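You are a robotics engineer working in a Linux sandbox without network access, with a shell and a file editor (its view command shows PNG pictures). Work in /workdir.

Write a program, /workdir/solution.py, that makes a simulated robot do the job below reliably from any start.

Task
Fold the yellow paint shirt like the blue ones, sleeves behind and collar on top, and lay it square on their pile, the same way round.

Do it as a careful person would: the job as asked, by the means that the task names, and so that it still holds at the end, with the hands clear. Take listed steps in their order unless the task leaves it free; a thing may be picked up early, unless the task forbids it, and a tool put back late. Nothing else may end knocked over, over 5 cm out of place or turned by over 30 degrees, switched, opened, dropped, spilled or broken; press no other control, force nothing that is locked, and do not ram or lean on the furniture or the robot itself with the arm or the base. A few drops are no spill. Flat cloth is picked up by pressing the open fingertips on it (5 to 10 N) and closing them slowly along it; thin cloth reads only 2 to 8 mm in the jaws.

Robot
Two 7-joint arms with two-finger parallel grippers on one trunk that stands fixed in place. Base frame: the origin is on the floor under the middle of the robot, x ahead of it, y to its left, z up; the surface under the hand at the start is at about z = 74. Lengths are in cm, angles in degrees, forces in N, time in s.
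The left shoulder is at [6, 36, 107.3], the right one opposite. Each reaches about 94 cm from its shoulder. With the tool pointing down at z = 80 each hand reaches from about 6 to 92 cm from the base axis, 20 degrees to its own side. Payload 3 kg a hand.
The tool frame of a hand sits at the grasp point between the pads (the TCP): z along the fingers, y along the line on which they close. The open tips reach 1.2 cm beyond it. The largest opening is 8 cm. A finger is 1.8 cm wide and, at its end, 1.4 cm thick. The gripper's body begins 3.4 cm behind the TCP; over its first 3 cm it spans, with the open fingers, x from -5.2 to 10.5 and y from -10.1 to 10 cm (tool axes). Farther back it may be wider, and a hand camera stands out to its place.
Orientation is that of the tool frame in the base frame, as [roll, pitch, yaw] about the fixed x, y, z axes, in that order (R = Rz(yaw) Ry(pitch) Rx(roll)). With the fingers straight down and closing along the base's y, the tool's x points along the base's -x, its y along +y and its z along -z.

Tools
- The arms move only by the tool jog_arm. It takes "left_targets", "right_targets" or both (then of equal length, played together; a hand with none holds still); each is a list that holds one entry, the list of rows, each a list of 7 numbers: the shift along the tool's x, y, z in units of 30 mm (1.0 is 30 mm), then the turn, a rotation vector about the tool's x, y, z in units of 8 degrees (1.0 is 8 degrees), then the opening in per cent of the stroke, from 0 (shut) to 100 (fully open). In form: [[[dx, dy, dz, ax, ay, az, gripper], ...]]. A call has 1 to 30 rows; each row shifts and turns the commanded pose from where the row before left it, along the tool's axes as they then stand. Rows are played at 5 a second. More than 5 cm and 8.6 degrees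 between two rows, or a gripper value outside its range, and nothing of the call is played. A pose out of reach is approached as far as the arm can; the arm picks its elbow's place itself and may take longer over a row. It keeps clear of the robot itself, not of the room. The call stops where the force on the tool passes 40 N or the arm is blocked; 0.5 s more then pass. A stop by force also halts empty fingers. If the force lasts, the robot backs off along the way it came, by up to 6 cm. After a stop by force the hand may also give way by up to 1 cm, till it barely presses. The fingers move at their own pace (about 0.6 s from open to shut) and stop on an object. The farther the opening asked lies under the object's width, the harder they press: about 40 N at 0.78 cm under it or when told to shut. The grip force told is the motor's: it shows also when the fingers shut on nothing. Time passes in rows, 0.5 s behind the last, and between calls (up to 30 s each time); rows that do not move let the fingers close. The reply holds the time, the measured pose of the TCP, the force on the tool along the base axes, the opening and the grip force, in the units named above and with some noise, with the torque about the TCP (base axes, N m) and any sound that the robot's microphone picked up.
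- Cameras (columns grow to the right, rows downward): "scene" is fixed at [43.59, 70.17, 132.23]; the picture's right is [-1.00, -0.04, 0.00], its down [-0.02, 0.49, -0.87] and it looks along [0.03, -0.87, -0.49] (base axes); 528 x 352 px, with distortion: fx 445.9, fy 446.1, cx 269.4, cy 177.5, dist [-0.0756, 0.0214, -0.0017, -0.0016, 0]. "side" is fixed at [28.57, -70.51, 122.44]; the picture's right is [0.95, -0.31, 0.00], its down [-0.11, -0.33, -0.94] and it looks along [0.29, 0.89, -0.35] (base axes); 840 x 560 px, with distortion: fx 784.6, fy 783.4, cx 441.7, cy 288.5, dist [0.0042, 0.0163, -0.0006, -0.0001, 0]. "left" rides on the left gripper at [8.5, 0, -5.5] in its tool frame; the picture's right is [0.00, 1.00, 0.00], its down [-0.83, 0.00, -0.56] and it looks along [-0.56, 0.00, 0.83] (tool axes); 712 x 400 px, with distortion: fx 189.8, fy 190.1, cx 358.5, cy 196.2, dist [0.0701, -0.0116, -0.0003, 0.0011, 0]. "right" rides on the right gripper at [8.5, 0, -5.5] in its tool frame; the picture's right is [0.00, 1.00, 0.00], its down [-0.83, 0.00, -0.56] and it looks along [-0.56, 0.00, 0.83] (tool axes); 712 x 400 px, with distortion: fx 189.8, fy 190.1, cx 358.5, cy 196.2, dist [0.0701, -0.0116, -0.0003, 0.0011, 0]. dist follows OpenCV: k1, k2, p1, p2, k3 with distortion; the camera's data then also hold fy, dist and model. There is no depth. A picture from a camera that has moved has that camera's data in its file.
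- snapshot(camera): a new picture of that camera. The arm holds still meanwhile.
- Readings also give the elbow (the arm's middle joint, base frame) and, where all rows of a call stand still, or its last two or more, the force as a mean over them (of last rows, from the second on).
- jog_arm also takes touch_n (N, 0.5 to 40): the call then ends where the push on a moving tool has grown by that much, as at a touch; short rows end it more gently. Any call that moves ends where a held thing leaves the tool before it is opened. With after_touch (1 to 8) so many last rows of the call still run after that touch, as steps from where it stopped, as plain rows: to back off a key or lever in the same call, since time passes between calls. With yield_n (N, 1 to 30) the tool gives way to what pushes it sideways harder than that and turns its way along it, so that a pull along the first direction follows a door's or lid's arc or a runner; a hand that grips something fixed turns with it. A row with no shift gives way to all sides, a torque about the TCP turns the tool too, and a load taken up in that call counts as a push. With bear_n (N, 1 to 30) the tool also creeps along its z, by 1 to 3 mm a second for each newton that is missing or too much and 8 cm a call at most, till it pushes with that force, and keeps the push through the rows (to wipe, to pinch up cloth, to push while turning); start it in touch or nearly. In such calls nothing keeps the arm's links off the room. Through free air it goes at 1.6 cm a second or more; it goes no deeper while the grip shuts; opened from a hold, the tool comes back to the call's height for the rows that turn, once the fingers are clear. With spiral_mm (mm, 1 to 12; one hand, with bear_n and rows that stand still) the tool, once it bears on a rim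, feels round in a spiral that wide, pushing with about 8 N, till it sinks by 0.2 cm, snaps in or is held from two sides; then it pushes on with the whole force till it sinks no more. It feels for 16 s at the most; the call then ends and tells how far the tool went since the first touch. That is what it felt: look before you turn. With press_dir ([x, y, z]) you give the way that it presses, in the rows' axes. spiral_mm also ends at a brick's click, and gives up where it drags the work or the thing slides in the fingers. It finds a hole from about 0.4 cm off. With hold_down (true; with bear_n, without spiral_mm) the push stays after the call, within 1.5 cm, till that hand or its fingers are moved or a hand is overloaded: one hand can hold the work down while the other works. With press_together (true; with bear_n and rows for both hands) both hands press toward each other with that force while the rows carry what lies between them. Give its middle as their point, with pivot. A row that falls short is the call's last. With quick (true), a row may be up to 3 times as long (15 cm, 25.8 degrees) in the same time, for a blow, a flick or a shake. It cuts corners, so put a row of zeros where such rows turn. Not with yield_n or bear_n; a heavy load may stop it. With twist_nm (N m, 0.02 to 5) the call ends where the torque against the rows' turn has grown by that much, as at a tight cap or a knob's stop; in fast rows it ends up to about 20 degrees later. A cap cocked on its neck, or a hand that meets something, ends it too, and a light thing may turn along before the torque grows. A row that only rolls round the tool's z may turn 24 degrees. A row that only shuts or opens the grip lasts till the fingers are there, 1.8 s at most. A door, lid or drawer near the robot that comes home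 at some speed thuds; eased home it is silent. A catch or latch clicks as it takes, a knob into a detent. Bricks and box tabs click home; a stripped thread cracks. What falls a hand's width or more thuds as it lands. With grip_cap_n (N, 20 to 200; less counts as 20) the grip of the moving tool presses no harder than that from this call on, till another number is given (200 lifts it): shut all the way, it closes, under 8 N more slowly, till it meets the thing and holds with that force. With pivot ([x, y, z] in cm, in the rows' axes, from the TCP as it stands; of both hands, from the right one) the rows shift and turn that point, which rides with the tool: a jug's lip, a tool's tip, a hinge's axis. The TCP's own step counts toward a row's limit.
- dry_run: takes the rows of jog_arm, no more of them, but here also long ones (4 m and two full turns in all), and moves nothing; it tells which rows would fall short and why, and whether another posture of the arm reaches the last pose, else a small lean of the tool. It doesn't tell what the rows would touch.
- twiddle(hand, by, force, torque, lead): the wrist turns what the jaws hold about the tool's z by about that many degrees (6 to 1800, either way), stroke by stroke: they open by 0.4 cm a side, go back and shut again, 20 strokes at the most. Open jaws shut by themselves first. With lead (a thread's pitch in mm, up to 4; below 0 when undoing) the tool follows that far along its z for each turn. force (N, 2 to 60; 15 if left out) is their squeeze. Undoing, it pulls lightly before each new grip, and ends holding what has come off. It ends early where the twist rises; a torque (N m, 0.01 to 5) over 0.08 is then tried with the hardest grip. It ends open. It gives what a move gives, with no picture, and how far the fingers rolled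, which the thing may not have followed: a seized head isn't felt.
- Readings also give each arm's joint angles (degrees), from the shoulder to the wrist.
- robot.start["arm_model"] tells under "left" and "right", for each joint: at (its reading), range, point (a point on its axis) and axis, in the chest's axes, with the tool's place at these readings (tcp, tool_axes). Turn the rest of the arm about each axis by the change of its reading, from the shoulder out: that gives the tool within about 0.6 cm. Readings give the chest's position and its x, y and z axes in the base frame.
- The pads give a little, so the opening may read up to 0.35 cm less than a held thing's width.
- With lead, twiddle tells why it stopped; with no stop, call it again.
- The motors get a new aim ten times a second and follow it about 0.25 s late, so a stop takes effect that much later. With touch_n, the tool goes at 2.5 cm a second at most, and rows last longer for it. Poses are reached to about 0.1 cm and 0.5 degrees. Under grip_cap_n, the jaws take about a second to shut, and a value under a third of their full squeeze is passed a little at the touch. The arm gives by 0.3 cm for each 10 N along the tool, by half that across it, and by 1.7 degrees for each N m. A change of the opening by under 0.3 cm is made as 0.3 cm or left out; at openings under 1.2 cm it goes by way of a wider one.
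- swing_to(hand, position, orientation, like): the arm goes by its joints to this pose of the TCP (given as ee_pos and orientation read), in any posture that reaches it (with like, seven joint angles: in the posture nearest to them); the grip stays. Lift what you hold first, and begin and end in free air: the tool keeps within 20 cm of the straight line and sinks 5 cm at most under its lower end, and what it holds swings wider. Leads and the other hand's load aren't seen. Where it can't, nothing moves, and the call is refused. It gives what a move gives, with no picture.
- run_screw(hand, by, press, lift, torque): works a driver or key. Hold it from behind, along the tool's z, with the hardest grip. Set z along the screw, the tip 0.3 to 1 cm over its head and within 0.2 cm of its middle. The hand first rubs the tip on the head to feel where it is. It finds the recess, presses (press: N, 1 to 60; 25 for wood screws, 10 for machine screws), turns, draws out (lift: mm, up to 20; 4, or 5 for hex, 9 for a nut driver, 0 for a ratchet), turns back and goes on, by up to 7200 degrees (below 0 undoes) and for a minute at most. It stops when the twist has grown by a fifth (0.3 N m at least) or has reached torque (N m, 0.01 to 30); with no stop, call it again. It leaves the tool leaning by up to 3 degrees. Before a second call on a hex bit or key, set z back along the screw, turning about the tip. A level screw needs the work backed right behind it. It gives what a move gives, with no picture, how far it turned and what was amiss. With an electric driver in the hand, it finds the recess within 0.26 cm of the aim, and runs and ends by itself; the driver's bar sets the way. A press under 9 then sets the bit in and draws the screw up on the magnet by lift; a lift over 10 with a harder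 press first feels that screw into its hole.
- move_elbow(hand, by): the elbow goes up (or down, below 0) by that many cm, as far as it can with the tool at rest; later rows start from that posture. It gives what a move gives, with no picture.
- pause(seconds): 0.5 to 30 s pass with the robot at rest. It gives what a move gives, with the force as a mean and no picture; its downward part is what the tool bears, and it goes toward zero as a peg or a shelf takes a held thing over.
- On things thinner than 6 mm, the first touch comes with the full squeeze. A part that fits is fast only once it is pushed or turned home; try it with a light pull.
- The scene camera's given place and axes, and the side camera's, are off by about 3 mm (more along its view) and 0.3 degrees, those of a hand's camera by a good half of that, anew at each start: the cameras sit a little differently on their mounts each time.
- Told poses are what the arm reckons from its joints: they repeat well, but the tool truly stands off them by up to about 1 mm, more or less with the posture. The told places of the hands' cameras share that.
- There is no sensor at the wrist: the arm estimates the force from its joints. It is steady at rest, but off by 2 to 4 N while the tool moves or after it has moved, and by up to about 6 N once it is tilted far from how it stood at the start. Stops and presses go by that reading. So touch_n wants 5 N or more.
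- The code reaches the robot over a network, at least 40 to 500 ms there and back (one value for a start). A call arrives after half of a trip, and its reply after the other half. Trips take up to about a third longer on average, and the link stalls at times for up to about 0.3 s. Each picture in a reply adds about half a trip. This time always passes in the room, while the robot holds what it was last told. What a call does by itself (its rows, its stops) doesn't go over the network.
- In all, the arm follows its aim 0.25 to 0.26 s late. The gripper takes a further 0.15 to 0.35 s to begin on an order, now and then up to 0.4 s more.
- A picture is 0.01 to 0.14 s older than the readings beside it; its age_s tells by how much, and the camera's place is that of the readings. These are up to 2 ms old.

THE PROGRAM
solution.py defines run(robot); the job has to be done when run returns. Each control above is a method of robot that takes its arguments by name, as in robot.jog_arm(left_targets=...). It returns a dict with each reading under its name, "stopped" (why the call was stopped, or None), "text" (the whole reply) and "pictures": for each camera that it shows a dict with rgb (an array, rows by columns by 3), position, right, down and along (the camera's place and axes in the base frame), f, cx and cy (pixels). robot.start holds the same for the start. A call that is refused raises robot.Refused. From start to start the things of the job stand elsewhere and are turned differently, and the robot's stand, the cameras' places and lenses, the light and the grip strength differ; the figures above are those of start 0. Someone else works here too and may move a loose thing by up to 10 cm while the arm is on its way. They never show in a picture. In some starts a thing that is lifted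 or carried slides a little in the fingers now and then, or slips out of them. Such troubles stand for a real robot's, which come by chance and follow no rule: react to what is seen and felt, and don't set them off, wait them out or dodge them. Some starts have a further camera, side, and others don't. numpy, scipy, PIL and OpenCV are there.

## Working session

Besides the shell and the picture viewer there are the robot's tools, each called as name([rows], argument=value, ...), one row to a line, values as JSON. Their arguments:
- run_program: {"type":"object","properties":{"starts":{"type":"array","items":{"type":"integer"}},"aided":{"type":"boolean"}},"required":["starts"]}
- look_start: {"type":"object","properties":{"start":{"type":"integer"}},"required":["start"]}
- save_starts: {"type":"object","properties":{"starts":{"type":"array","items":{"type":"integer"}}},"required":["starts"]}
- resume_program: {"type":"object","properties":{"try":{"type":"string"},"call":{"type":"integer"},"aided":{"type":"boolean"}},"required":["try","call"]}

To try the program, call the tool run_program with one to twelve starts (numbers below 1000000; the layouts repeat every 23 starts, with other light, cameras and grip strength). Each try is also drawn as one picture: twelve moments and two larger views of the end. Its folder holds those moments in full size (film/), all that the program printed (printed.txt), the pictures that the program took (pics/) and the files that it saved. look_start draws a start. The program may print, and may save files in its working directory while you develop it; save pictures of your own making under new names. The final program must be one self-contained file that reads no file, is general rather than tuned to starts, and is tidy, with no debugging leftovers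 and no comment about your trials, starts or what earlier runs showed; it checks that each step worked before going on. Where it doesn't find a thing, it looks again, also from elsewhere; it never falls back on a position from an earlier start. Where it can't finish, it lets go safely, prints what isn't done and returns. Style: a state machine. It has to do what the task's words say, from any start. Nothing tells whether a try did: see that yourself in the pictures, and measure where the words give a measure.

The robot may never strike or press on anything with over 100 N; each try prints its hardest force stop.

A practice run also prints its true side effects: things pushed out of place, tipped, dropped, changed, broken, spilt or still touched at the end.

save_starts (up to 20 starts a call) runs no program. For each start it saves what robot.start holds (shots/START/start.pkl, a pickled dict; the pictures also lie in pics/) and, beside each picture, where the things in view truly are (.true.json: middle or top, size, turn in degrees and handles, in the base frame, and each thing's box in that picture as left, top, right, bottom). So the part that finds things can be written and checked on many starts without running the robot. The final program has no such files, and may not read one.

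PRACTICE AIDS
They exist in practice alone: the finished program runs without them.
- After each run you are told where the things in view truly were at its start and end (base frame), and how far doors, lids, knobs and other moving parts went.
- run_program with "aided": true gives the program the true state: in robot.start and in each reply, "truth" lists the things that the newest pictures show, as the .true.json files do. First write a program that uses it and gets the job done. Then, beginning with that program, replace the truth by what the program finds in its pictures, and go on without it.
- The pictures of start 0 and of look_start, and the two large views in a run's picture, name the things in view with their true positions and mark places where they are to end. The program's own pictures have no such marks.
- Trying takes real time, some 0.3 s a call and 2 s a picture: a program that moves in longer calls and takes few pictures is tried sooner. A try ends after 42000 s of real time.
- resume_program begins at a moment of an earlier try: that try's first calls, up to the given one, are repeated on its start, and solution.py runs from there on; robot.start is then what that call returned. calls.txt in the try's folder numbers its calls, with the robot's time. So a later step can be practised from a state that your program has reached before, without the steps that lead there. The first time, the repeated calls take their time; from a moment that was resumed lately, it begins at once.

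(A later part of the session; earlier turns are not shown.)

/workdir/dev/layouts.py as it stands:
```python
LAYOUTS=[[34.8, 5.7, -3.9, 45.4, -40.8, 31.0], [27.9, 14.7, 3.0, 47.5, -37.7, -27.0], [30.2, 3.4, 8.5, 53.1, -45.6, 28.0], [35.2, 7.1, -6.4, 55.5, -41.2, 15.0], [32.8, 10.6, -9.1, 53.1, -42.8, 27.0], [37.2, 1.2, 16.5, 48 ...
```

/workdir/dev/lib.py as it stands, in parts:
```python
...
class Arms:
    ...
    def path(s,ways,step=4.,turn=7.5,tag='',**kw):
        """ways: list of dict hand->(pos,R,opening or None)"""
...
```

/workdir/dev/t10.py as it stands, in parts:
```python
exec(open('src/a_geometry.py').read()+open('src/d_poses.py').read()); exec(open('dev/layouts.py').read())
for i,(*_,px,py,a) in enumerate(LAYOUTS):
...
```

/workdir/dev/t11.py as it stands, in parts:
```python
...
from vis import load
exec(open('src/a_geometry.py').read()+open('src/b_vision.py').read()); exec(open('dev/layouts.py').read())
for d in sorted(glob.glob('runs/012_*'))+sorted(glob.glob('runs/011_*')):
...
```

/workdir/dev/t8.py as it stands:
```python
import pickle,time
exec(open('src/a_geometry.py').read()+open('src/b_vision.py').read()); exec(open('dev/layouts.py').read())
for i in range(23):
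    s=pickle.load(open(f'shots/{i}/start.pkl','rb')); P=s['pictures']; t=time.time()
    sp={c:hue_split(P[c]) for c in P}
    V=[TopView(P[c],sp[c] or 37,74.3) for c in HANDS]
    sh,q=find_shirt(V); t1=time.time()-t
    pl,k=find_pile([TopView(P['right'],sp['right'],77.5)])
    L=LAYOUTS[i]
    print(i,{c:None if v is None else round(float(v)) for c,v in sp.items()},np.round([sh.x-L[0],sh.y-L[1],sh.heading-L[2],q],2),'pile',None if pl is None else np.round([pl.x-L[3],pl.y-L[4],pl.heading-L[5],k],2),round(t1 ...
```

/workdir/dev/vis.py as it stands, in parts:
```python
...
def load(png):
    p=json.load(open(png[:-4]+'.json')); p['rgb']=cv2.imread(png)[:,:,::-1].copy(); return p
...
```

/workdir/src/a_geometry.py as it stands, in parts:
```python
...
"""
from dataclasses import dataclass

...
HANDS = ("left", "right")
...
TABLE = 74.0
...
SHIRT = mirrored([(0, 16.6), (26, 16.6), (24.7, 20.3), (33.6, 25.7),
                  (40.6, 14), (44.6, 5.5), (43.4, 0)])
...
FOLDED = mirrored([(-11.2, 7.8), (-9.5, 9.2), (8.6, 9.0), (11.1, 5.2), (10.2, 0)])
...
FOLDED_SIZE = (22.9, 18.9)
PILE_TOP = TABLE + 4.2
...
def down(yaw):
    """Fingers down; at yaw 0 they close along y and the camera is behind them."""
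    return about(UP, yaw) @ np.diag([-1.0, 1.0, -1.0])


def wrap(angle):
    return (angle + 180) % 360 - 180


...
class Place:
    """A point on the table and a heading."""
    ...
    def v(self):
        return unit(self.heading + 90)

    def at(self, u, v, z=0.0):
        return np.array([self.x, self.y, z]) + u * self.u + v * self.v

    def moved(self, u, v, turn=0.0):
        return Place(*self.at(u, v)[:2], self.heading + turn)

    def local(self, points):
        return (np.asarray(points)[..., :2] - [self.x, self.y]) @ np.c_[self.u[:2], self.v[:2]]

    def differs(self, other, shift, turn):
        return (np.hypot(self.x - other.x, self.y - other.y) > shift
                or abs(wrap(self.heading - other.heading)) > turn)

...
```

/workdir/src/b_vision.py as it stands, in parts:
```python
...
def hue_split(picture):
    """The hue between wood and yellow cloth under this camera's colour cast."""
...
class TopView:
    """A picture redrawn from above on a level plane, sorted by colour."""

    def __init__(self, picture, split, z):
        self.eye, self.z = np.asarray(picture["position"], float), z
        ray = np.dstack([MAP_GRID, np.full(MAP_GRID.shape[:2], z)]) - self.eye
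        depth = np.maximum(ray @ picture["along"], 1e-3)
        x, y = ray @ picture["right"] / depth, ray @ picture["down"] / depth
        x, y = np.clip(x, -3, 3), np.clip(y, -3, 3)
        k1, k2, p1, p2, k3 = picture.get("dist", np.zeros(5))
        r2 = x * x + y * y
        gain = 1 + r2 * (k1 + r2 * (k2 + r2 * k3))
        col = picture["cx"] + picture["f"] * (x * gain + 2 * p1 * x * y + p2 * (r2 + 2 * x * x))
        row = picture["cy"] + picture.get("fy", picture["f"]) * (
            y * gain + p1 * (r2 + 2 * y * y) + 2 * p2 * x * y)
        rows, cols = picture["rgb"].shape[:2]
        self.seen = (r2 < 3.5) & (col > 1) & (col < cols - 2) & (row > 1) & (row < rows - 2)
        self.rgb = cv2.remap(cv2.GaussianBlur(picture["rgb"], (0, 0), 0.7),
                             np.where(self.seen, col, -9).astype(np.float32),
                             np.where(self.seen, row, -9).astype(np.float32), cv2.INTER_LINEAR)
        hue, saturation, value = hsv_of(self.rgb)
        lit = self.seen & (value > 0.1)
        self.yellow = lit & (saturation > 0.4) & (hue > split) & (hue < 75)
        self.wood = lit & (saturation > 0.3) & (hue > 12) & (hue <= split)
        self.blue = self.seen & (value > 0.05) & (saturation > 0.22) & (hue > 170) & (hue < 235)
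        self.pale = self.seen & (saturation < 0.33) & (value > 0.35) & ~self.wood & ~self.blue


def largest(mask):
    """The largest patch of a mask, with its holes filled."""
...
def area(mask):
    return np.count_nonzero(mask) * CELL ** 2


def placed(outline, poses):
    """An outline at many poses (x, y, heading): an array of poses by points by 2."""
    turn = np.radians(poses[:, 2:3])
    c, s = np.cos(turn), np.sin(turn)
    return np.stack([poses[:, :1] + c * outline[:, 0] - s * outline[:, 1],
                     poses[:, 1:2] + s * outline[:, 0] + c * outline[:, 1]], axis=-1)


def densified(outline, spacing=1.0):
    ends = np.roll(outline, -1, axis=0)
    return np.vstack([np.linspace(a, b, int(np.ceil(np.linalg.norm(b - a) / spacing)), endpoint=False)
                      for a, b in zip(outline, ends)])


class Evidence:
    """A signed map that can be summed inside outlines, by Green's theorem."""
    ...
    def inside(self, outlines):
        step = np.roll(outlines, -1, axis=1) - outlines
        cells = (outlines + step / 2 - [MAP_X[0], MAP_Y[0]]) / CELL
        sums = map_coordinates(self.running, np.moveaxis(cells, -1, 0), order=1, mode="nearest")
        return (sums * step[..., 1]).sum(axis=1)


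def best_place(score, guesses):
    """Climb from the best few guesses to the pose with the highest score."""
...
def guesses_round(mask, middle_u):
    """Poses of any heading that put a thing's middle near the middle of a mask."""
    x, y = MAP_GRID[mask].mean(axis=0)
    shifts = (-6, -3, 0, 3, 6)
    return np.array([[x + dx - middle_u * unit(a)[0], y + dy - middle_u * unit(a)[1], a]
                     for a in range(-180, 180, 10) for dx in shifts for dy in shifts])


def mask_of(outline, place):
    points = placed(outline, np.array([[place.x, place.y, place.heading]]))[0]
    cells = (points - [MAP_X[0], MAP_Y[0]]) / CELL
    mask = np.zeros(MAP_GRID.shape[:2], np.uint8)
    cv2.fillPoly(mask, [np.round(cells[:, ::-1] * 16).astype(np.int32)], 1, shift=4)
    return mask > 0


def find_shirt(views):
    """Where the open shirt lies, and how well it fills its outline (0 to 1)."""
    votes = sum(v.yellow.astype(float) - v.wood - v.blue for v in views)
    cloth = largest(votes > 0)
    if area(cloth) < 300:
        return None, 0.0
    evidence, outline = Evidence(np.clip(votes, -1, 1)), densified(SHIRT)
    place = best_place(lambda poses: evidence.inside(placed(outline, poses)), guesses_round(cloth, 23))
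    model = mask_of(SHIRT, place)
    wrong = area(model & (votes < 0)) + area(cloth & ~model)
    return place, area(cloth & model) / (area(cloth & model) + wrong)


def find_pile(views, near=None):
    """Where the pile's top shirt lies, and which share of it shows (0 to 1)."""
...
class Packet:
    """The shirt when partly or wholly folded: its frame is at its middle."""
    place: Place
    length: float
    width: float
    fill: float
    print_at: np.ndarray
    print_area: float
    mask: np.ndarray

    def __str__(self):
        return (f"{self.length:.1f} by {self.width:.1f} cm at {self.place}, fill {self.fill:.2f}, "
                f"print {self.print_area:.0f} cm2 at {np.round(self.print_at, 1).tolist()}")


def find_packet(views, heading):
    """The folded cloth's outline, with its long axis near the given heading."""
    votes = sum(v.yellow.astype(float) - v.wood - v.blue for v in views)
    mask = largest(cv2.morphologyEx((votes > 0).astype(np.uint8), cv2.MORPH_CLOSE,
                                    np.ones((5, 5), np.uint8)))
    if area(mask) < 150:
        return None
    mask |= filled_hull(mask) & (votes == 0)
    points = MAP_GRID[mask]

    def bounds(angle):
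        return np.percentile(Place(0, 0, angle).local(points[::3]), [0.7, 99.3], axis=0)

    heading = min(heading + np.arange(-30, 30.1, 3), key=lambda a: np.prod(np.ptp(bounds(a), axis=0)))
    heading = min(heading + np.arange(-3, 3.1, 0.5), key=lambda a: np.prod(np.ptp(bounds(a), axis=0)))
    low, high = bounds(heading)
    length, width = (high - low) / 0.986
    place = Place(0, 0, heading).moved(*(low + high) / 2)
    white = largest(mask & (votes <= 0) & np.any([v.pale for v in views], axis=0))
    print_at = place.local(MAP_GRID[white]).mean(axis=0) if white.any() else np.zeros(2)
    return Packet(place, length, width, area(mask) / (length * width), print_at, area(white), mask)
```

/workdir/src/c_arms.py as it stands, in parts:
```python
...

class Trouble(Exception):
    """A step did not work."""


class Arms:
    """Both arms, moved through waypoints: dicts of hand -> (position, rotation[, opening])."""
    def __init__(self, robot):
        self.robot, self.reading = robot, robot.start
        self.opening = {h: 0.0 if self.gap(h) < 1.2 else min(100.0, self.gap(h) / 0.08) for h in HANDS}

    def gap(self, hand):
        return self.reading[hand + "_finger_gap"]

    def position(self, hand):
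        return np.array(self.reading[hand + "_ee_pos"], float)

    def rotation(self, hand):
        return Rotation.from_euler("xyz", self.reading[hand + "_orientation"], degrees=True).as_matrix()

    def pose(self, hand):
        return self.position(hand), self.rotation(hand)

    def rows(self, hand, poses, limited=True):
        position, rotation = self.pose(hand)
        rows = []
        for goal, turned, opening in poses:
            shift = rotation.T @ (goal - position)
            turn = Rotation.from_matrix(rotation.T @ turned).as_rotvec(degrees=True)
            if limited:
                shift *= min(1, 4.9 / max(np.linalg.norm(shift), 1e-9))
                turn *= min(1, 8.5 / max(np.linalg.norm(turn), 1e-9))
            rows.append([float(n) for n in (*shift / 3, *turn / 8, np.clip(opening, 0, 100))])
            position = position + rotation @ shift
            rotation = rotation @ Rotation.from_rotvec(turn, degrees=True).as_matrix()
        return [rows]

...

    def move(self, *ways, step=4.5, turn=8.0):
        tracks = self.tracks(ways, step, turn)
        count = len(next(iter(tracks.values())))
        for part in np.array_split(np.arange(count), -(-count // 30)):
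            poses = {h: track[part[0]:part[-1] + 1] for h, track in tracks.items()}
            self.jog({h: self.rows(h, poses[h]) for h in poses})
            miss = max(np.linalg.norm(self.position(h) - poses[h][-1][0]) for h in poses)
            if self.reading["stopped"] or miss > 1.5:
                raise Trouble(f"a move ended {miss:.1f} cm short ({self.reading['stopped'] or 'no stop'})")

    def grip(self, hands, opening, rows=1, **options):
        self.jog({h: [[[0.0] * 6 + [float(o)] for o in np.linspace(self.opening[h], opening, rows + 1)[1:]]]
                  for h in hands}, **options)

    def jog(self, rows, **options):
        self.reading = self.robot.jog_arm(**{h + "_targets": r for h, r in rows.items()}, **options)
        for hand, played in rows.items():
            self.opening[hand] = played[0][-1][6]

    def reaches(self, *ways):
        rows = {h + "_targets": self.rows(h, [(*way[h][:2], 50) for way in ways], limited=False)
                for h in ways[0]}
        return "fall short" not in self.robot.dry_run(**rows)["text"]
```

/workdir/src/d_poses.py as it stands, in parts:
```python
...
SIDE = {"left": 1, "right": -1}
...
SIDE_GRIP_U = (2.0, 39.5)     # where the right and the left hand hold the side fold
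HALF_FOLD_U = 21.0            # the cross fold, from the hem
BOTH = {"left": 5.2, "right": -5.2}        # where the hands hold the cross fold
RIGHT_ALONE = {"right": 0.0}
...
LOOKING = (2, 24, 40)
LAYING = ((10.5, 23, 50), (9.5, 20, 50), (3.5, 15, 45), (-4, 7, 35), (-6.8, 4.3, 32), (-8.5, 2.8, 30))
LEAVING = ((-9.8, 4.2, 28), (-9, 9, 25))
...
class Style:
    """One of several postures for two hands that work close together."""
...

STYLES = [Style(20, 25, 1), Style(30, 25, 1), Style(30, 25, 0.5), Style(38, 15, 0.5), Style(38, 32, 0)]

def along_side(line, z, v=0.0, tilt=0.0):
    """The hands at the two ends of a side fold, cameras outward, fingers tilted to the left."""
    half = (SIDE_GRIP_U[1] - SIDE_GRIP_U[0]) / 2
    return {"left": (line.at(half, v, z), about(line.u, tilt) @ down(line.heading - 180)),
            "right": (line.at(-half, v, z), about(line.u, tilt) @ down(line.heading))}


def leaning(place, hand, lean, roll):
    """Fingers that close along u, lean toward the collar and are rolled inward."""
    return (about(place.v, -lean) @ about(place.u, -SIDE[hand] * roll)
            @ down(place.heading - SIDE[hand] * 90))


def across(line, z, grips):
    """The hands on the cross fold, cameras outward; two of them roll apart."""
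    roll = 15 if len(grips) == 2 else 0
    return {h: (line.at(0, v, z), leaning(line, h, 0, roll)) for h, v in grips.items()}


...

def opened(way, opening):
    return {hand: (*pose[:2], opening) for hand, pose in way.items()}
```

```bash
cd /workdir && python3 - <<'EOF'
s=open('src/c_arms.py').read()
a=s.index("    def move(self"); b=s.index("    def grip(self")
s=s[:a]+'''    def move(self, *ways, step=4.5, turn=8.0):
        """Follow the waypoints; where an arm stalls at a row, go on with the next few."""
        tracks, stalls = self.tracks(ways, step, turn), 0
        while True:
            part = {h: track[:30] for h, track in tracks.items()}
            self.jog({h: self.rows(h, poses) for h, poses in part.items()})
            stopped = self.reading["stopped"]
            if stopped and "near the" not in stopped:
                raise Trouble(stopped)
            misses = np.max([[np.linalg.norm(self.position(h) - pose[0]) for pose in poses]
                             for h, poses in part.items()], axis=0)
            arrived = misses[-1] < 1.2 and not stopped
            stalls += not arrived
            if stalls > 3:
                raise Trouble(f"a move ended {misses[-1]:.1f} cm short")
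            done = len(misses) if arrived else min(misses.argmin() + 1, len(misses) - 1)
            tracks = {h: track[done:] for h, track in tracks.items()}
            if not all(tracks.values()):
                return

'''+s[b:]
open('src/c_arms.py','w').write(s)

s=open('src/b_vision.py').read()
s=s.replace('''def find_shirt(views):
    """Where the open shirt lies, and how well it fills its outline (0 to 1)."""
    votes = sum(v.yellow.astype(float) - v.wood - v.blue for v in views)
''','''def cloth_votes(views):
    """Above 0 where the views show yellow cloth, below 0 where they show table or pile."""
    return sum(v.yellow.astype(float) - v.wood - v.blue for v in views)


def lies_at(views, outline, place):
    """Whether the cloth fills this outline, with no table showing well inside it."""
    votes = cloth_votes(views)
    cloth = largest(votes > 0)
    inner = cv2.erode(mask_of(outline, place).astype(np.uint8), np.ones((11, 11), np.uint8)) > 0
    return area(inner & ~cloth & (votes < 0)) < 20 and area(inner & cloth) > 0.4 * area(inner)


def find_shirt(views):
    """Where the open shirt lies, and how well it fills its outline (0 to 1)."""
    votes = cloth_votes(views)
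''')
s=s.replace('''    votes = sum(v.yellow.astype(float) - v.wood - v.blue for v in views)
    mask = largest(''','''    votes = cloth_votes(views)
    mask = largest(''')
s=s.replace('''    print_area: float
    mask: np.ndarray

    def __str__(self):
        return (f"{self.length:.1f} by {self.width:.1f} cm at {self.place}, fill {self.fill:.2f}, "
                f"print {self.print_area:.0f} cm2 at {np.round(self.print_at, 1).tolist()}")
''','''    print_area: float

    @property
    def outline(self):
        return np.array([(-1, -1), (1, -1), (1, 1), (-1, 1)]) * [self.length / 2, self.width / 2]

    def __str__(self):
        return f"{self.length:.1f} by {self.width:.1f} cm at {self.place}"
''')
s=s.replace("print_at, area(white), mask)","print_at, area(white))")
open('src/b_vision.py','w').write(s)

s=open('src/d_poses.py').read()
s=s.replace("STYLES = [Style(20, 25, 1), Style(30, 25, 1), Style(30, 25, 0.5), Style(38, 15, 0.5), Style(38, 32, 0)]","STYLES = (Style(26, 25, 0.55), Style(36, 32, 0), Style(20, 25, 1))")
s=s.replace('''def opened(way''','''def both_reach(pile):
    """Whether the left hand can follow the way over the pile closely enough."""
    style = STYLES[0]
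    short = [u - pile.local(over_pile(pile, (u, *rest), BOTH, style)["left"][0])[0] for u, *rest in LAYING]
    return max(short) < 3.8 and short[-1] < 0.5


def opened(way''')
open('src/d_poses.py','w').write(s)
EOF
cat > src/e_job.py <<'EOF'
# ---------------------------------------------------------------- the job

HOLDS_CLOTH = 0.15       # the least jaw gap with cloth in it
HOLDS_FLAPS = 0.5        # the same with the folded-in sides caught as well
SIDE_FOLD_BOTH, SIDE_FOLD_ALONE = 8.5, 8.1     # the side folds, from the middle line
PINCH_OPENING = 90
BOARD = Place(50, 33, 3)     # where both arms can draw the shirt out to the right
OUTLOOKS = (
    {"left": (np.array([50, 32, 104]), down(-90)), "right": (np.array([43, -38, 106]), down(0))},
    {"left": (np.array([54, 18, 108]), down(-60)), "right": (np.array([52, -46, 106]), down(70))},
    {"left": (np.array([60, 36, 106]), down(-110)), "right": (np.array([50, -10, 106]), down(60))},
)
MOST_SETBACKS = 5


class Job:
    """A state machine: each state is a method that returns the next one.

    survey -> take_side -> fold_sides -> take_middle -> carry -> aim -> lay -> check
    Any Trouble leads through let_go back to survey, which tells from the
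    pictures how far the work has come.
    """

    def __init__(self, robot):
        self.robot, self.arms = robot, Arms(robot)
        self.pictures = {camera: robot.start["pictures"][camera] for camera in HANDS}
        self.splits = {}
        self.pile = self.strip = None
        self.line = self.footprint = None      # the next fold line, and the cloth's outline and place
        self.side_fold, self.grips, self.style = SIDE_FOLD_BOTH, BOTH, STYLES[0]
        self.setbacks = self.refolds = self.aims = 0
        self.undone = "the yellow shirt is not folded"

    # ------------------------------------------------------------ helpers

    def look(self, cameras=HANDS):
        self.pictures = {c: self.robot.snapshot(camera=c)["pictures"][c] for c in cameras}

    def views(self, z):
        for camera, picture in self.pictures.items():
            self.splits[camera] = self.splits.get(camera) or hue_split(picture)
        known = [split for split in self.splits.values() if split] or [36.5]
        return [TopView(p, self.splits[c] or known[0], z) for c, p in self.pictures.items()]

    def confirm_cloth(self):
        self.look()
        if not lies_at(self.views(TABLE + 0.5), *self.footprint):
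            raise Trouble("the shirt no longer lies where it was seen")

    def pinch(self, hands, least_gap):
        self.arms.grip(hands, self.arms.opening[hands[0]], rows=4, bear_n=7.5)
        self.arms.grip(hands, 0, rows=4, bear_n=7.5)
        if min(self.arms.gap(h) for h in hands) < least_gap:
            raise Trouble("the fingers caught too little cloth")

    def bring(self, *ways, **pace):
        """Move with the cloth in hand."""
        self.arms.move(*ways, **pace)
        if min(self.arms.gap(h) for h in ways[0]) < HOLDS_CLOTH:
            raise Trouble("the shirt slipped out of the fingers")

    def over_pile(self, *points):
        return [over_pile(self.pile, point, self.grips, self.style) for point in points]

    def choose_style(self, *ways_before):
        for self.style in STYLES:
            if self.arms.reaches(*ways_before, *self.over_pile(LOOKING, *LAYING, *LEAVING)):
                return True
        self.style = STYLES[0]
        return False

    def way_to_pile(self):
        return (across(self.line, TABLE + 27, self.grips),
                across(Place(58, -5, self.pile.heading / 2), TABLE + 28, self.grips))

    def recognise(self):
        """The state that goes on from how the shirt lies in the pictures, if any."""
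        shirt, match = find_shirt(self.views(TABLE + 0.3))
        if match > 0.88:
            self.side_fold = SIDE_FOLD_BOTH if both_reach(self.pile) else SIDE_FOLD_ALONE
            self.line, self.footprint = shirt.moved(np.mean(SIDE_GRIP_U), self.side_fold), (SHIRT, shirt)
            return self.take_side
        cloth = find_packet(self.views(TABLE + 0.7), 0)
        if cloth is None:
            return None
        if not cloth.place.differs(self.pile, 12, 180):
            return self.check
        if not (40 < cloth.length < 48 and cloth.print_area > 30 and cloth.print_at[0] > 2):
            return None
        self.strip, self.footprint = cloth, (cloth.outline, cloth.place)
        neat = 16.6 < cloth.width < 20.5 and cloth.fill > 0.94 and abs(cloth.print_at[1]) < 1.8
        if neat or self.refolds >= 2:
            return self.take_middle
        print(f"The sides are not folded evenly ({cloth}); folding them again.")
        self.refolds += 1
        self.line = cloth.place.moved(np.mean(SIDE_GRIP_U) - cloth.length / 2, cloth.width / 2 - 1.5)
        return self.take_side

    # ------------------------------------------------------------ states

    def survey(self):
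        """Find the pile and the shirt, from further places while one of them is unclear."""
        best, state = 0.5, None
        for outlook in OUTLOOKS if self.setbacks else (None, *OUTLOOKS):
            if outlook:
                self.arms.move(opened(outlook, 100))
                self.look()
            pile, shown = find_pile(self.views(PILE_TOP - 0.7))
            if shown > best:
                self.pile, best = pile, shown
            if self.pile:
                state = self.recognise() or state
            if state and (best > 0.85 or state == self.check):
                break
        if not state:
            self.undone += ": it does not lie flat in view" if self.pile else ": the pile is not in view"
        return state

    def take_side(self):
        """Pinch the left fold line at the hem and at the shoulder."""
        line = self.line
        self.arms.move({"left": (np.array([58, 25, 98]), down(-90), 50),
                        "right": (np.array([42, -10, 98]), down(line.heading), 50)},
                       along_side(line, TABLE + 12))
        self.confirm_cloth()
        self.arms.move(along_side(line, TABLE + 2.1))
        self.pinch(HANDS, HOLDS_CLOTH)
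        self.bring(along_side(line, TABLE + 6), step=3)
        return self.fold_sides

    def fold_sides(self):
        """Let the left side fall behind, draw the shirt out face down and turn it back over the right side."""
        def held(right, height, tilt=0):
            return along_side(BOARD, TABLE + height, -right, tilt)

        pile_edge = max(self.pile.at(*corner)[1] for corner in FOLDED)
        far = BOARD.y - np.clip(pile_edge + 6, -10, -2)
        end = far + 1.6 - 4 * self.side_fold
        self.bring(along_side(self.line, TABLE + 26, -4), held(3, 37, 20), held(0, 37, 20), step=3)
        self.bring(held(2, 35.5, 20), held(8, 32, 20), held(far - 6, 8), held(far, 3.5), step=2.2)
        self.bring(held(far - 7, 9.5), held(end + 6, 9.5), held(end + 1, 4.2), held(end, 2.6), step=2.2)
        self.arms.move(opened(held(end - 0.3, 2.7), 30))
        middle = BOARD.moved(1.5, -end - self.side_fold)
        self.arms.move(held(end - 1.7, 4), held(end - 1.7, 12),
                       {h: (middle.at(0, 17 * SIDE[h], TABLE + 30), leaning(middle, h, 0, 0), 100) for h in HANDS})
        self.look()
        self.undone = "the yellow shirt is only partly folded"
        state = self.recognise()
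        if not state:
            raise Trouble("the shirt does not lie as a strip")
        return state

    def take_middle(self):
        """Pinch the cross fold, with the right hand alone where the left cannot reach the pile."""
        self.line = line = self.strip.place.moved(HALF_FOLD_U - self.strip.length / 2, 0)
        self.grips = BOTH
        self.arms.move(opened(across(line, TABLE + 15, BOTH), PINCH_OPENING))
        if not (both_reach(self.pile) and self.choose_style(*self.way_to_pile())):
            self.grips = RIGHT_ALONE
            self.arms.move({"left": OUTLOOKS[0]["left"], **opened(across(line, TABLE + 15, self.grips), ALONE_OPENING)})
            if not self.choose_style(*self.way_to_pile()):
                self.undone += ": the pile is out of reach"
                return self.withdraw
        self.confirm_cloth()
        self.arms.move(across(line, TABLE + 2.6, self.grips))
        self.pinch(tuple(self.grips), HOLDS_FLAPS if self.setbacks < 3 else HOLDS_CLOTH)
        return self.carry

    def carry(self):
        """Lift the strip, so that it hangs folded in half, and bring it over the pile."""
        lifted, halfway = self.way_to_pile()
        self.bring(lifted, step=2.5)
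        self.bring(halfway, *self.over_pile(LOOKING), step=3.5, turn=6)
        self.aims = 0
        return self.aim

    def aim(self):
        """Look at the pile once more, and follow it if it has been moved."""
        self.aims += 1
        self.look(tuple(self.grips))
        seen, shown = find_pile(self.views(PILE_TOP - 0.7), self.pile)
        if shown > 0.3 and not seen.differs(self.pile, 1.5, 6):
            self.pile = self.pile.halfway_to(seen)
            return self.lay
        if self.aims > 4:
            raise Trouble("the pile cannot be seen clearly")
        if shown > 0.3:
            self.pile = seen
            self.choose_style()
        self.bring(*self.over_pile(LOOKING if shown > 0.3 else (LOOKING[0] - 4 * self.aims, 30, 30)), step=3, turn=6)
        return self.aim

    def lay(self):
        """Set the collar end down and lay the fold back to the pile's near edge."""
        self.bring(*self.over_pile(*LAYING), step=2)
        self.undone = "the yellow shirt does not lie neatly on the pile"
        self.arms.move(opened(*self.over_pile(LAYING[-1]), 35))
        self.arms.move(*self.over_pile(*LEAVING), step=2)
        if "left" in self.grips:
            pile = self.pile
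            self.arms.move({"left": (pile.at(-5, 24, PILE_TOP + 20), leaning(pile, "left", 15, 25)),
                            "right": (pile.at(-3, -10, PILE_TOP + 20), leaning(pile, "right", 0, 10))})
        return self.check

    def check(self):
        """Measure the folded shirt against the pile, with the hands clear."""
        pile = self.pile
        self.arms.move(opened({"left": OUTLOOKS[0]["left"],
                               "right": (pile.at(-1, 0, PILE_TOP + 29), down(pile.heading))}, 100))
        self.look(("right",))
        packet = find_packet(self.views(PILE_TOP + 1.0), pile.heading)
        if packet is None:
            raise Trouble("the shirt is not on the pile")
        faults = faults_of(packet, pile)
        self.undone = f"the yellow shirt is on the pile, but {' and '.join(faults)}" if faults else None
        print(f"The folded shirt measures {packet}; the pile is at {pile}.")
        return None

    def let_go(self):
        """Put down what the hands hold, and look at things anew."""
        arms = self.arms
        shut = [h for h in HANDS if arms.opening[h] < 10]
        if any(arms.gap(h) > HOLDS_CLOTH for h in shut):
            near_pile = any(np.linalg.norm(self.pile.local(arms.position(h))) < 25 for h in shut)
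            floor = (PILE_TOP if near_pile else TABLE) + 5
            with suppress(Trouble):
                arms.move({h: arms.raised(h, min(floor, arms.position(h)[2])) for h in shut}, step=3)
        if shut:
            arms.grip(shut, 50, rows=2)
        self.withdraw()
        return self.survey if self.setbacks <= MOST_SETBACKS else None

    def withdraw(self):
        """Lift the hands clear of the table."""
        arms = self.arms
        with suppress(Trouble):
            arms.move({h: arms.raised(h, max(TABLE + 22, arms.position(h)[2])) for h in HANDS})


def faults_of(packet, pile):
    """In what the folded shirt differs from those under it."""
    size = np.array([packet.length, packet.width])
    edges = np.abs(pile.local(packet.place.at(0, 0))) + np.abs(size - FOLDED_SIZE) / 2
    tests = {"it is not of the pile's size": np.abs(size - FOLDED_SIZE).max() > 2.5,
             "it is off the pile's edges": edges.max() > 2.5,
             "it lies askew": abs(wrap(packet.place.heading - pile.heading)) > 8,
             "it is not smooth and square": packet.fill < 0.9 or packet.print_area < 75}
    return [fault for fault, failed in tests.items() if failed]


def run(robot):
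    job = Job(robot)
    state = job.survey
    while state:
        try:
            state = state()
        except (Trouble, robot.Refused) as trouble:
            print(f"Setback in {state.__name__}: {trouble}.")
            job.setbacks += 1
            state = job.let_go if job.setbacks <= MOST_SETBACKS + 1 else None
    print(f"Not done: {job.undone}." if job.undone else "Done: the yellow shirt lies folded on the pile.")
EOF
python3 - <<'EOF'
s=open('/workdir/src/a_geometry.py').read()
s=s.replace("from dataclasses import dataclass","from contextlib import suppress\nfrom dataclasses import dataclass")
s=s.replace('''    def differs(self''','''    def halfway_to(self, other):
        return Place((self.x + other.x) / 2, (self.y + other.y) / 2,
                     self.heading + wrap(other.heading - self.heading) / 2)

    def differs(self''')
open('/workdir/src/a_geometry.py','w').write(s)
s=open('/workdir/src/c_arms.py').read()
s=s.replace('''    def rows(self''','''    def raised(self, hand, z):
        return np.append(self.position(hand)[:2], z), self.rotation(hand)

    def rows(self''')
open('/workdir/src/c_arms.py','w').write(s)
s=open('/workdir/src/e_job.py').read()
s=s.replace("PINCH_OPENING = 90","PINCH_OPENING, ALONE_OPENING = 90, 100")
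open('/workdir/src/e_job.py','w').write(s)
EOF
cat dev/debug.py; grep -rh "stopped" runs/*/printed.txt runs/*/log.txt 2>/dev/null | sed 's/row [0-9]*/row N/; s/.*stopped in/stopped in/' | cut -c1-160 | sort | uniq -c
```

```text
# ---- dev logging
_LOG=open('log.txt','w')
def _log(*a,**k): print(*a,file=_LOG,flush=True)
class _Spy:
    def __init__(s, robot): s._r = robot; s.n = 0; s.lastT = None
    def __getattr__(s, k):
        f = getattr(s._r, k)
        if k in ('start', 'Refused'): return f
        def g(**kw):
            r = f(**kw); s.n += 1
            if k == 'dry_run': _log(f'  [{s.n}] dry', r['text'][:200].replace('\n', ' / ')); return r
            if k != 'snapshot':
                _log(f'  [{s.n}]', r['t'], *[f'{a}={b}' for a, b in kw.items() if 'targets' not in a], r['stopped'] or '',
                      *[f"| {h[0]} {np.round(r[h+'_ee_pos'],1).tolist()} Fz{r[h+'_ft_force'][2]} g{r[h+'_finger_gap']}" for h in HANDS], flush=True)
                extra = [l for l in r['text'].split('\n') if not l.startswith(('left', 'right', 'chest', 't:', 'stops so'))]
                if extra: _log('     ', extra)
            elif 'truth' in r:
                y = [t for t in r['truth'] if 'yellow' in t['name']]
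                if y and (s.lastT != s.n - 1): _log(f'  [{s.n}] T', *[f"{a}={b}" for a, b in y[0].items() if a not in ('name', 'lies_open')])
                if y: s.lastT = s.n
            return r
        return g
_run = run
def run(robot): _run(_Spy(robot))
      7     raise Trouble(f"a move ended {miss:.1f} cm short ({self.reading['stopped'] or 'no stop'})")
      1 ['stopped', 'text', 't', 'left_ee_pos', 'left_orientation', 'left_ft_force', 'left_wrist_torque', 'left_finger_gap', 'left_gripper_force', 'left_joint angles', 
      1 stopped in row N (left hand): the arm was blocked (arm near the other arm); the commanded pose is now the measured one | l [70.7, 33.2, 110.4] Fz-1.1 g0.32 | r 
      1 stopped in row N (left hand): the arm was blocked (arm near the other arm); the commanded pose is now the measured one']
      1 stopped in row N (left hand): the arm was blocked (arm near the other arm); the commanded pose is now the measured one)
      1 stopped in row N (right hand): the arm was blocked (arm near the robot's body); the commanded pose is now the measured one
      1 stopped in row N (right hand): the arm was blocked (arm near the robot's body); the commanded pose is now the measured one | l [25.1, 45.1, 100.0] y135.2 Fz-0.9
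      1 stopped in row N (right hand): the held thing left the tool; the commanded pose is now the measured one | l [50.8, 20.6, 75.8] Fz4.6 g1.28 | r [51.6, 10.9, 75.9
      1 stopped in row N (right hand): the held thing left the tool; the commanded pose is now the measured one']
      1 {'stopped': None, 'every row Nis in reach': '', 'truth': [{'name': 'yellow paint shirt', 'centre': [57.9, 4.1, 74.2], 'corners': [[33.7, -11.0, 74.2], [67.6, -2
```

```bash
cd /workdir && grep -n -B3 -A4 "held thing" runs/014_start0/log.txt | grep -v " T " | cut -c1-260; cat > dev/t12.py <<'EOF'
import sys,glob; sys.path.insert(0,'dev')
from vis import load
exec(''.join(open(f).read() for f in sorted(glob.glob('src/[a-z]_*.py')))); exec(open('dev/layouts.py').read())
print([i for i,L in enumerate(LAYOUTS) if not both_reach(Place(*L[3:]))])
for d in sorted(glob.glob('runs/012_*')):
    L=LAYOUTS[int(d.split('start')[-1])%23]
    fs=[f for f in sorted(glob.glob(d+'/pics/*.png')) if f.endswith(('left.png','right.png'))]
    P=[load(f) for f in fs]; sp=[hue_split(p) or 36.5 for p in P[:2]]
    V=lambda k,z:[TopView(P[k+j],sp[j],z) for j in (0,1)]
    sh,q=find_shirt(V(0,74.3)); a=find_packet(V(4,74.7),0); v=V(2,74.5); w=V(6,74.5)
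    mv=((0,0),(3,0),(-3,0),(0,3),(0,-3),(6,0),(-6,0))
    print(d[5:],[int(lies_at(v,SHIRT,sh.moved(*m))) for m in mv],[int(lies_at(w,a.outline,a.place.moved(*m))) for m in mv],'strip as shirt',round(find_shirt(V(4,74.3))[1],2))
EOF
python3 dev/t12.py
```

```text
12-  [14] 40.0  | l [50.7, 20.9, 76.6] Fz0.5 g5.19 | r [51.4, 10.4, 76.6] Fz-2.4 g5.25
13-  [15] 42.1 bear_n=8  | l [50.7, 20.7, 76.0] Fz2.5 g5.19 | r [51.5, 10.9, 75.8] Fz6.2 g5.13
14:  [16] 45.3 bear_n=8 stopped in row 3 (right hand): the held thing left the tool; the commanded pose is now the measured one | l [50.8, 20.6, 75.8] Fz4.6 g1.28 | r [51.6, 10.9, 75.9] Fz2.4 g1.25
15:      ['stopped in row 3 (right hand): the held thing left the tool; the commanded pose is now the measured one']
16-  [17] 48.9  | l [50.7, 20.8, 100.8] Fz0.0 g0.67 | r [51.3, 10.3, 100.9] Fz-1.2 g0.64
17-  [18] 53.8  | l [44.9, -35.0, 102.4] Fz1.4 g0.64 | r [49.9, -44.1, 102.1] Fz-3.9 g0.61
19-  [21] 60.3  | l [34.9, -41.4, 81.1] Fz1.8 g0.64 | r [40.4, -50.0, 81.0] Fz-2.3 g0.64
[14, 15]
012_start1 [0, 0, 0, 0, 0, 0, 0] [0, 0, 0, 0, 0, 0, 0] strip as shirt 0.48
012_start10 [0, 0, 0, 0, 0, 0, 0] [1, 0, 1, 0, 0, 0, 0] strip as shirt 0.51
012_start11 [0, 0, 0, 0, 0, 0, 0] [1, 0, 0, 0, 0, 0, 0] strip as shirt 0.53
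012_start13 [1, 0, 0, 0, 0, 0, 0] [1, 0, 1, 0, 0, 0, 0] strip as shirt 0.49
012_start17 [1, 0, 0, 0, 0, 0, 0] [1, 0, 1, 0, 0, 0, 0] strip as shirt 0.49
012_start2 [1, 0, 0, 0, 0, 0, 0] [1, 0, 1, 0, 0, 0, 0] strip as shirt 0.5
012_start22 [1, 0, 0, 0, 0, 0, 0] [1, 0, 1, 0, 0, 0, 0] strip as shirt 0.51
012_start3 [0, 0, 0, 0, 0, 0, 0] [1, 0, 1, 0, 0, 0, 0] strip as shirt 0.5
012_start4 [1, 0, 0, 0, 0, 0, 0] [1, 0, 1, 0, 0, 0, 0] strip as shirt 0.47
012_start5 [0, 0, 0, 0, 0, 0, 0] [1, 0, 0, 0, 0, 0, 0] strip as shirt 0.53
012_start8 [1, 0, 0, 0, 0, 0, 0] [1, 0, 1, 0, 0, 0, 0] strip as shirt 0.49
012_start9 [1, 0, 0, 0, 0, 0, 0] [1, 0, 0, 0, 0, 0, 0] strip as shirt 0.5
```

```bash
cd /workdir && cat > dev/t13.py <<'EOF'
import sys,glob; sys.path.insert(0,'dev')
from vis import load
exec(''.join(open(f).read() for f in sorted(glob.glob('src/[a-z]_*.py')))); exec(open('dev/layouts.py').read())
rows=[]
for d,k in (('012_start1',2),('012_start3',2),('012_start1',6)):
    fs=[f for f in sorted(glob.glob('runs/'+d+'/pics/*.png')) if f.endswith(('left.png','right.png'))]
    P=[load(f) for f in fs]; sp=[hue_split(p) or 36.5 for p in P[:2]]
    V=lambda k,z:[TopView(P[k+j],sp[j],z) for j in (0,1)]
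    v=V(k,74.5); votes=cloth_votes(v)
    if k==2: m=mask_of(SHIRT,find_shirt(V(0,74.3))[0])
    else: a=find_packet(V(4,74.7),0); m=mask_of(a.outline,a.place)
    im=np.zeros((*votes.shape,3),'u1'); im[votes>0]=(255,255,0); im[votes<0]=(150,60,0); im[m&~(cv2.erode(m.astype('u1'),np.ones((3,3)))>0)]=(0,255,255)
    rows.append(np.hstack([x[::-1,::-1][:,40:420] for x in (v[0].rgb,v[1].rgb,im)]))
cv2.imwrite('dev/m1.png',np.vstack(rows)[:,:,::-1])
EOF
python3 dev/t13.py
```

```text
(no output)
```

View /workdir/dev/m1.png

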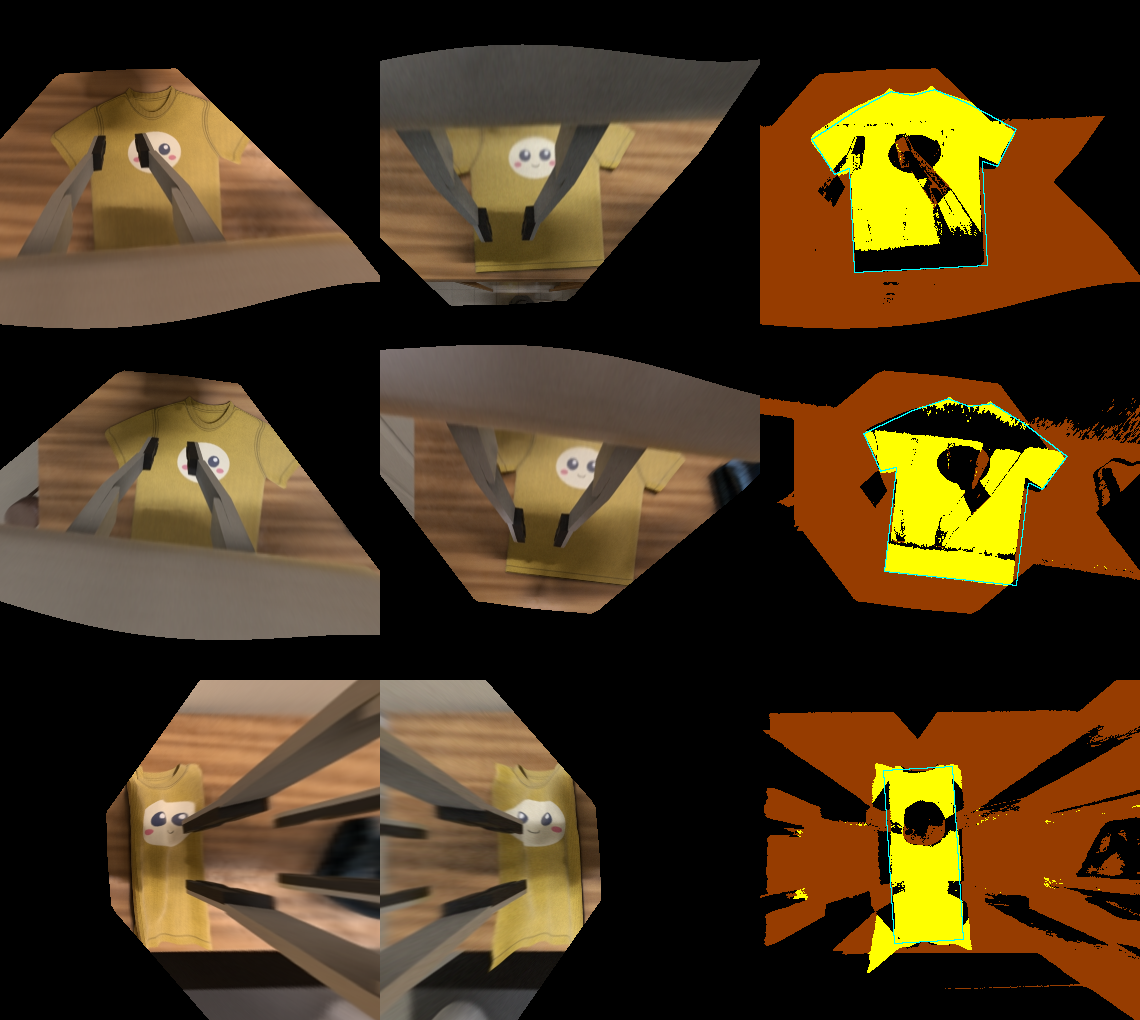

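```bash
cd /workdir && python3 - <<'EOF'
s=open('src/b_vision.py').read()
s=s.replace('''    """A picture redrawn from above on a level plane, sorted by colour."""''','''    """A hand camera's picture redrawn from above on a level plane, sorted by colour."""''')
s=s.replace('''        self.seen = (r2 < 3.5) & (col > 1) & (col < cols - 2) & (row > 1) & (row < rows - 2)
''','''        gripper = (y > 0.62) | ((y > 0.22) & (np.abs(x) < 0.25 + 1.5 * y))
        self.seen = (r2 < 3.5) & ~gripper & (col > 1) & (col < cols - 2) & (row > 1) & (row < rows - 2)
''')
s=s.replace("        self.rgb = cv2.remap(cv2.GaussianBlur(picture[\"rgb\"], (0, 0), 0.7),\n                             np.where(self.seen, col, -9).astype(np.float32),\n                             np.where(self.seen, row, -9).astype(np.float32), cv2.INTER_LINEAR)\n","        self.rgb = cv2.remap(cv2.GaussianBlur(picture[\"rgb\"], (0, 0), 0.7),\n                             np.where(self.seen, col, -9).astype(np.float32),\n                             np.where(self.seen, row, -9).astype(np.float32), cv2.INTER_LINEAR)\n")
a=s.index("def lies_at("); b=s.index("def find_shirt(")
s=s[:a]+'''def cloth_score(votes, outline):
    """A function that tells, for many poses of an outline, the area of cloth less that of table in it."""
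    evidence, outline = Evidence(np.clip(votes, -1, 1)), densified(outline)
    return lambda poses: evidence.inside(placed(outline, poses))


def lies_at(views, outline, place):
    """Whether the cloth shows in this outline, and fits no place nearby clearly better."""
    score = cloth_score(cloth_votes(views), outline)
    here, best = score(place.pose), score(best_place(score, place.pose).pose)
    return here[0] > 200 and best[0] - here[0] < 100


'''+s[b:]
s=s.replace('''    evidence, outline = Evidence(np.clip(votes, -1, 1)), densified(SHIRT)
    place = best_place(lambda poses: evidence.inside(placed(outline, poses)), guesses_round(cloth, 23))
''','''    place = best_place(cloth_score(votes, SHIRT), guesses_round(cloth, 23))
''')
s=s.replace("placed(outline, np.array([[place.x, place.y, place.heading]]))[0]","placed(outline, place.pose)[0]")
open('src/b_vision.py','w').write(s)
s=open('src/a_geometry.py').read()
s=s.replace('''    def at(self''','''    @property
    def pose(self):
        return np.array([[self.x, self.y, self.heading]])

    def at(self''')
open('src/a_geometry.py','w').write(s)

s=open('src/c_arms.py').read()
s=s.replace('''class Trouble(''','''HOLDS_CLOTH = 0.15       # the least jaw gap with cloth in it


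class Trouble(''')
s=s.replace('''            if stopped and "near the" not in stopped:
                raise Trouble(stopped)
''','''            if any(self.opening[h] == 0 and not self.holds(h) for h in part):
                raise Trouble("the shirt slipped out of the fingers")
            if stopped and "near the" not in stopped and "left the tool" not in stopped:
                raise Trouble(stopped)
''')
s=s.replace('''    def position(self''','''    def holds(self, hand):
        return self.opening[hand] == 0 and self.gap(hand) >= HOLDS_CLOTH

    def position(self''')
s=s.replace("self.opening = {h: 0.0 if self.gap(h) < 1.2 else min(100.0, self.gap(h) / 0.08) for h in HANDS}","self.opening = {h: 0.0 if self.gap(h) < 1.2 else min(100.0, self.gap(h) / 0.08) for h in HANDS}")
open('src/c_arms.py','w').write(s)

s=open('src/e_job.py').read()
s=s.replace('''HOLDS_CLOTH = 0.15       # the least jaw gap with cloth in it
HOLDS_FLAPS = 0.5        # the same with the folded-in sides caught as well
''','''HOLDS_FLAPS = 0.5        # the least jaw gap with the folded-in sides caught as well
''')
a=s.index("    def pinch("); b=s.index("    def over_pile(")
s=s[:a]+'''    def pinch(self, hands, least_gap):
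        """Press the open fingertips on the cloth and close them slowly along it."""
        arms = self.arms
        arms.grip(hands, arms.opening[hands[0]], rows=4, bear_n=7.5)
        arms.grip(hands, 0, rows=4, bear_n=7.5)
        if arms.reading["stopped"] or max(map(arms.gap, hands)) > 1.2:
            arms.grip(hands, 0, rows=2, bear_n=7.5)
        if min(map(arms.gap, hands)) < least_gap:
            raise Trouble("the fingers caught too little cloth")

'''+s[b:]
s=s.replace("self.bring(","self.arms.move(")
s=s.replace('''        shut = [h for h in HANDS if arms.opening[h] < 10]
        if any(arms.gap(h) > HOLDS_CLOTH for h in shut):''','''        shut = [h for h in HANDS if arms.opening[h] == 0]
        if any(map(arms.holds, shut)):''')
open('src/e_job.py','w').write(s)
EOF
python3 dev/t12.py; sed -i 's/print(i,{c.*for c,v in sp.items()},/print(i,/' dev/t8.py; python3 dev/t8.py
```

```text
[14, 15]
012_start1 [1, 0, 0, 1, 0, 0, 0] [1, 0, 1, 0, 0, 0, 0] strip as shirt 0.48
012_start10 [1, 0, 0, 0, 0, 0, 0] [1, 1, 1, 0, 0, 0, 0] strip as shirt 0.51
012_start11 [1, 0, 0, 0, 0, 0, 0] [1, 1, 1, 0, 0, 0, 1] strip as shirt 0.53
012_start13 [1, 0, 0, 1, 0, 0, 0] [1, 0, 1, 0, 0, 0, 0] strip as shirt 0.5
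012_start17 [1, 0, 0, 1, 0, 0, 0] [1, 0, 1, 0, 0, 0, 0] strip as shirt 0.56
012_start2 [1, 0, 0, 0, 0, 0, 0] [1, 1, 1, 0, 0, 0, 0] strip as shirt 0.5
012_start22 [1, 0, 0, 1, 0, 0, 0] [1, 1, 1, 0, 0, 0, 0] strip as shirt 0.54
012_start3 [1, 0, 0, 0, 0, 0, 0] [1, 0, 1, 0, 0, 0, 0] strip as shirt 0.51
012_start4 [1, 0, 0, 0, 0, 0, 0] [1, 1, 1, 0, 0, 0, 1] strip as shirt 0.49
012_start5 [1, 0, 0, 1, 0, 0, 0] [1, 0, 1, 0, 0, 0, 0] strip as shirt 0.54
012_start8 [1, 0, 0, 0, 0, 0, 0] [1, 0, 1, 0, 0, 0, 0] strip as shirt 0.49
012_start9 [1, 0, 0, 0, 0, 0, 0] [1, 1, 1, 0, 0, 0, 0] strip as shirt 0.5
0 [-0.16 -0.03  0.3   0.98] pile [ 0.17  0.25 -1.35  0.24] 0.11 0.16
1 [-0.23 -0.07 -0.18  0.98] pile [-0.34  0.01 -0.05  0.75] 0.09 0.14
2 [-0.18  0.03 -0.07  0.99] pile [ 0.24 -0.08 -0.5   0.91] 0.09 0.15
3 [ 0.14  0.14 -0.    0.99] pile [ 0.06  0.1  -1.72  0.89] 0.11 0.17
4 [-0.04  0.12 -0.28  0.99] pile [ 0.23 -0.09 -0.3   0.73] 0.09 0.14
5 [-0.15 -0.03 -0.25  0.98] pile [-0.    0.26 -0.95  0.43] 0.08 0.13
6 [-0.08  0.19  0.1   0.98] pile [ 0.    0.69 -2.07  0.28] 0.08 0.13
7 [-0.02 -0.08 -0.2   0.98] pile [ 0.27  0.27 -0.03  0.87] 0.08 0.12
8 [ 0.29  0.08 -0.3   0.99] pile [ 0.29 -0.02 -0.1   0.84] 0.08 0.12
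9 [0.07 0.14 0.02 0.98] pile [ 0.51  0.51 -1.9   0.23] 0.08 0.13
10 [0.18 0.01 0.1  0.99] pile [-0.    0.03 -0.68  0.34] 0.08 0.13
11 [0.17 0.22 0.05 0.99] pile [-0.15 -0.47 -0.32  0.83] 0.07 0.12
12 [-0.21  0.23 -0.22  0.98] pile [-0.22 -0.01 -0.78  0.61] 0.08 0.12
13 [ 0.01 -0.19  0.07  0.98] pile [ 0.06  0.35 -0.38  0.5 ] 0.09 0.13
14 [ 0.2   0.07 -0.1   0.99] pile [-0.01  0.02  0.3   0.77] 0.08 0.13
15 [-0.14 -0.24  0.2   0.98] pile [ 0.25  0.02 -2.2   0.85] 0.09 0.14
16 [-0.18 -0.04 -0.02  0.98] pile [0.38 0.19 0.1  0.61] 0.09 0.15
17 [-0.31 -0.11  0.42  0.98] pile [-0.04  0.2   0.2   0.92] 0.08 0.13
18 [-0.08  0.32 -0.1   0.98] pile [ 0.02 -0.02 -0.68  0.58] 0.1 0.14
19 [-0.07 -0.34  0.1   0.99] pile [ 0.08 -0.25  0.03  0.92] 0.09 0.14
20 [ 0.02  0.02 -0.33  0.99] pile [ 0.45 -0.03 -0.93  0.55] 0.09 0.14
21 [ 0.   -0.15  0.13  0.99] pile [ 0.12  0.01 -0.62  0.6 ] 0.09 0.14
22 [-0.08  0.14 -0.88  0.99] pile [ 0.23  0.18 -0.62  0.68] 0.08 0.12
```

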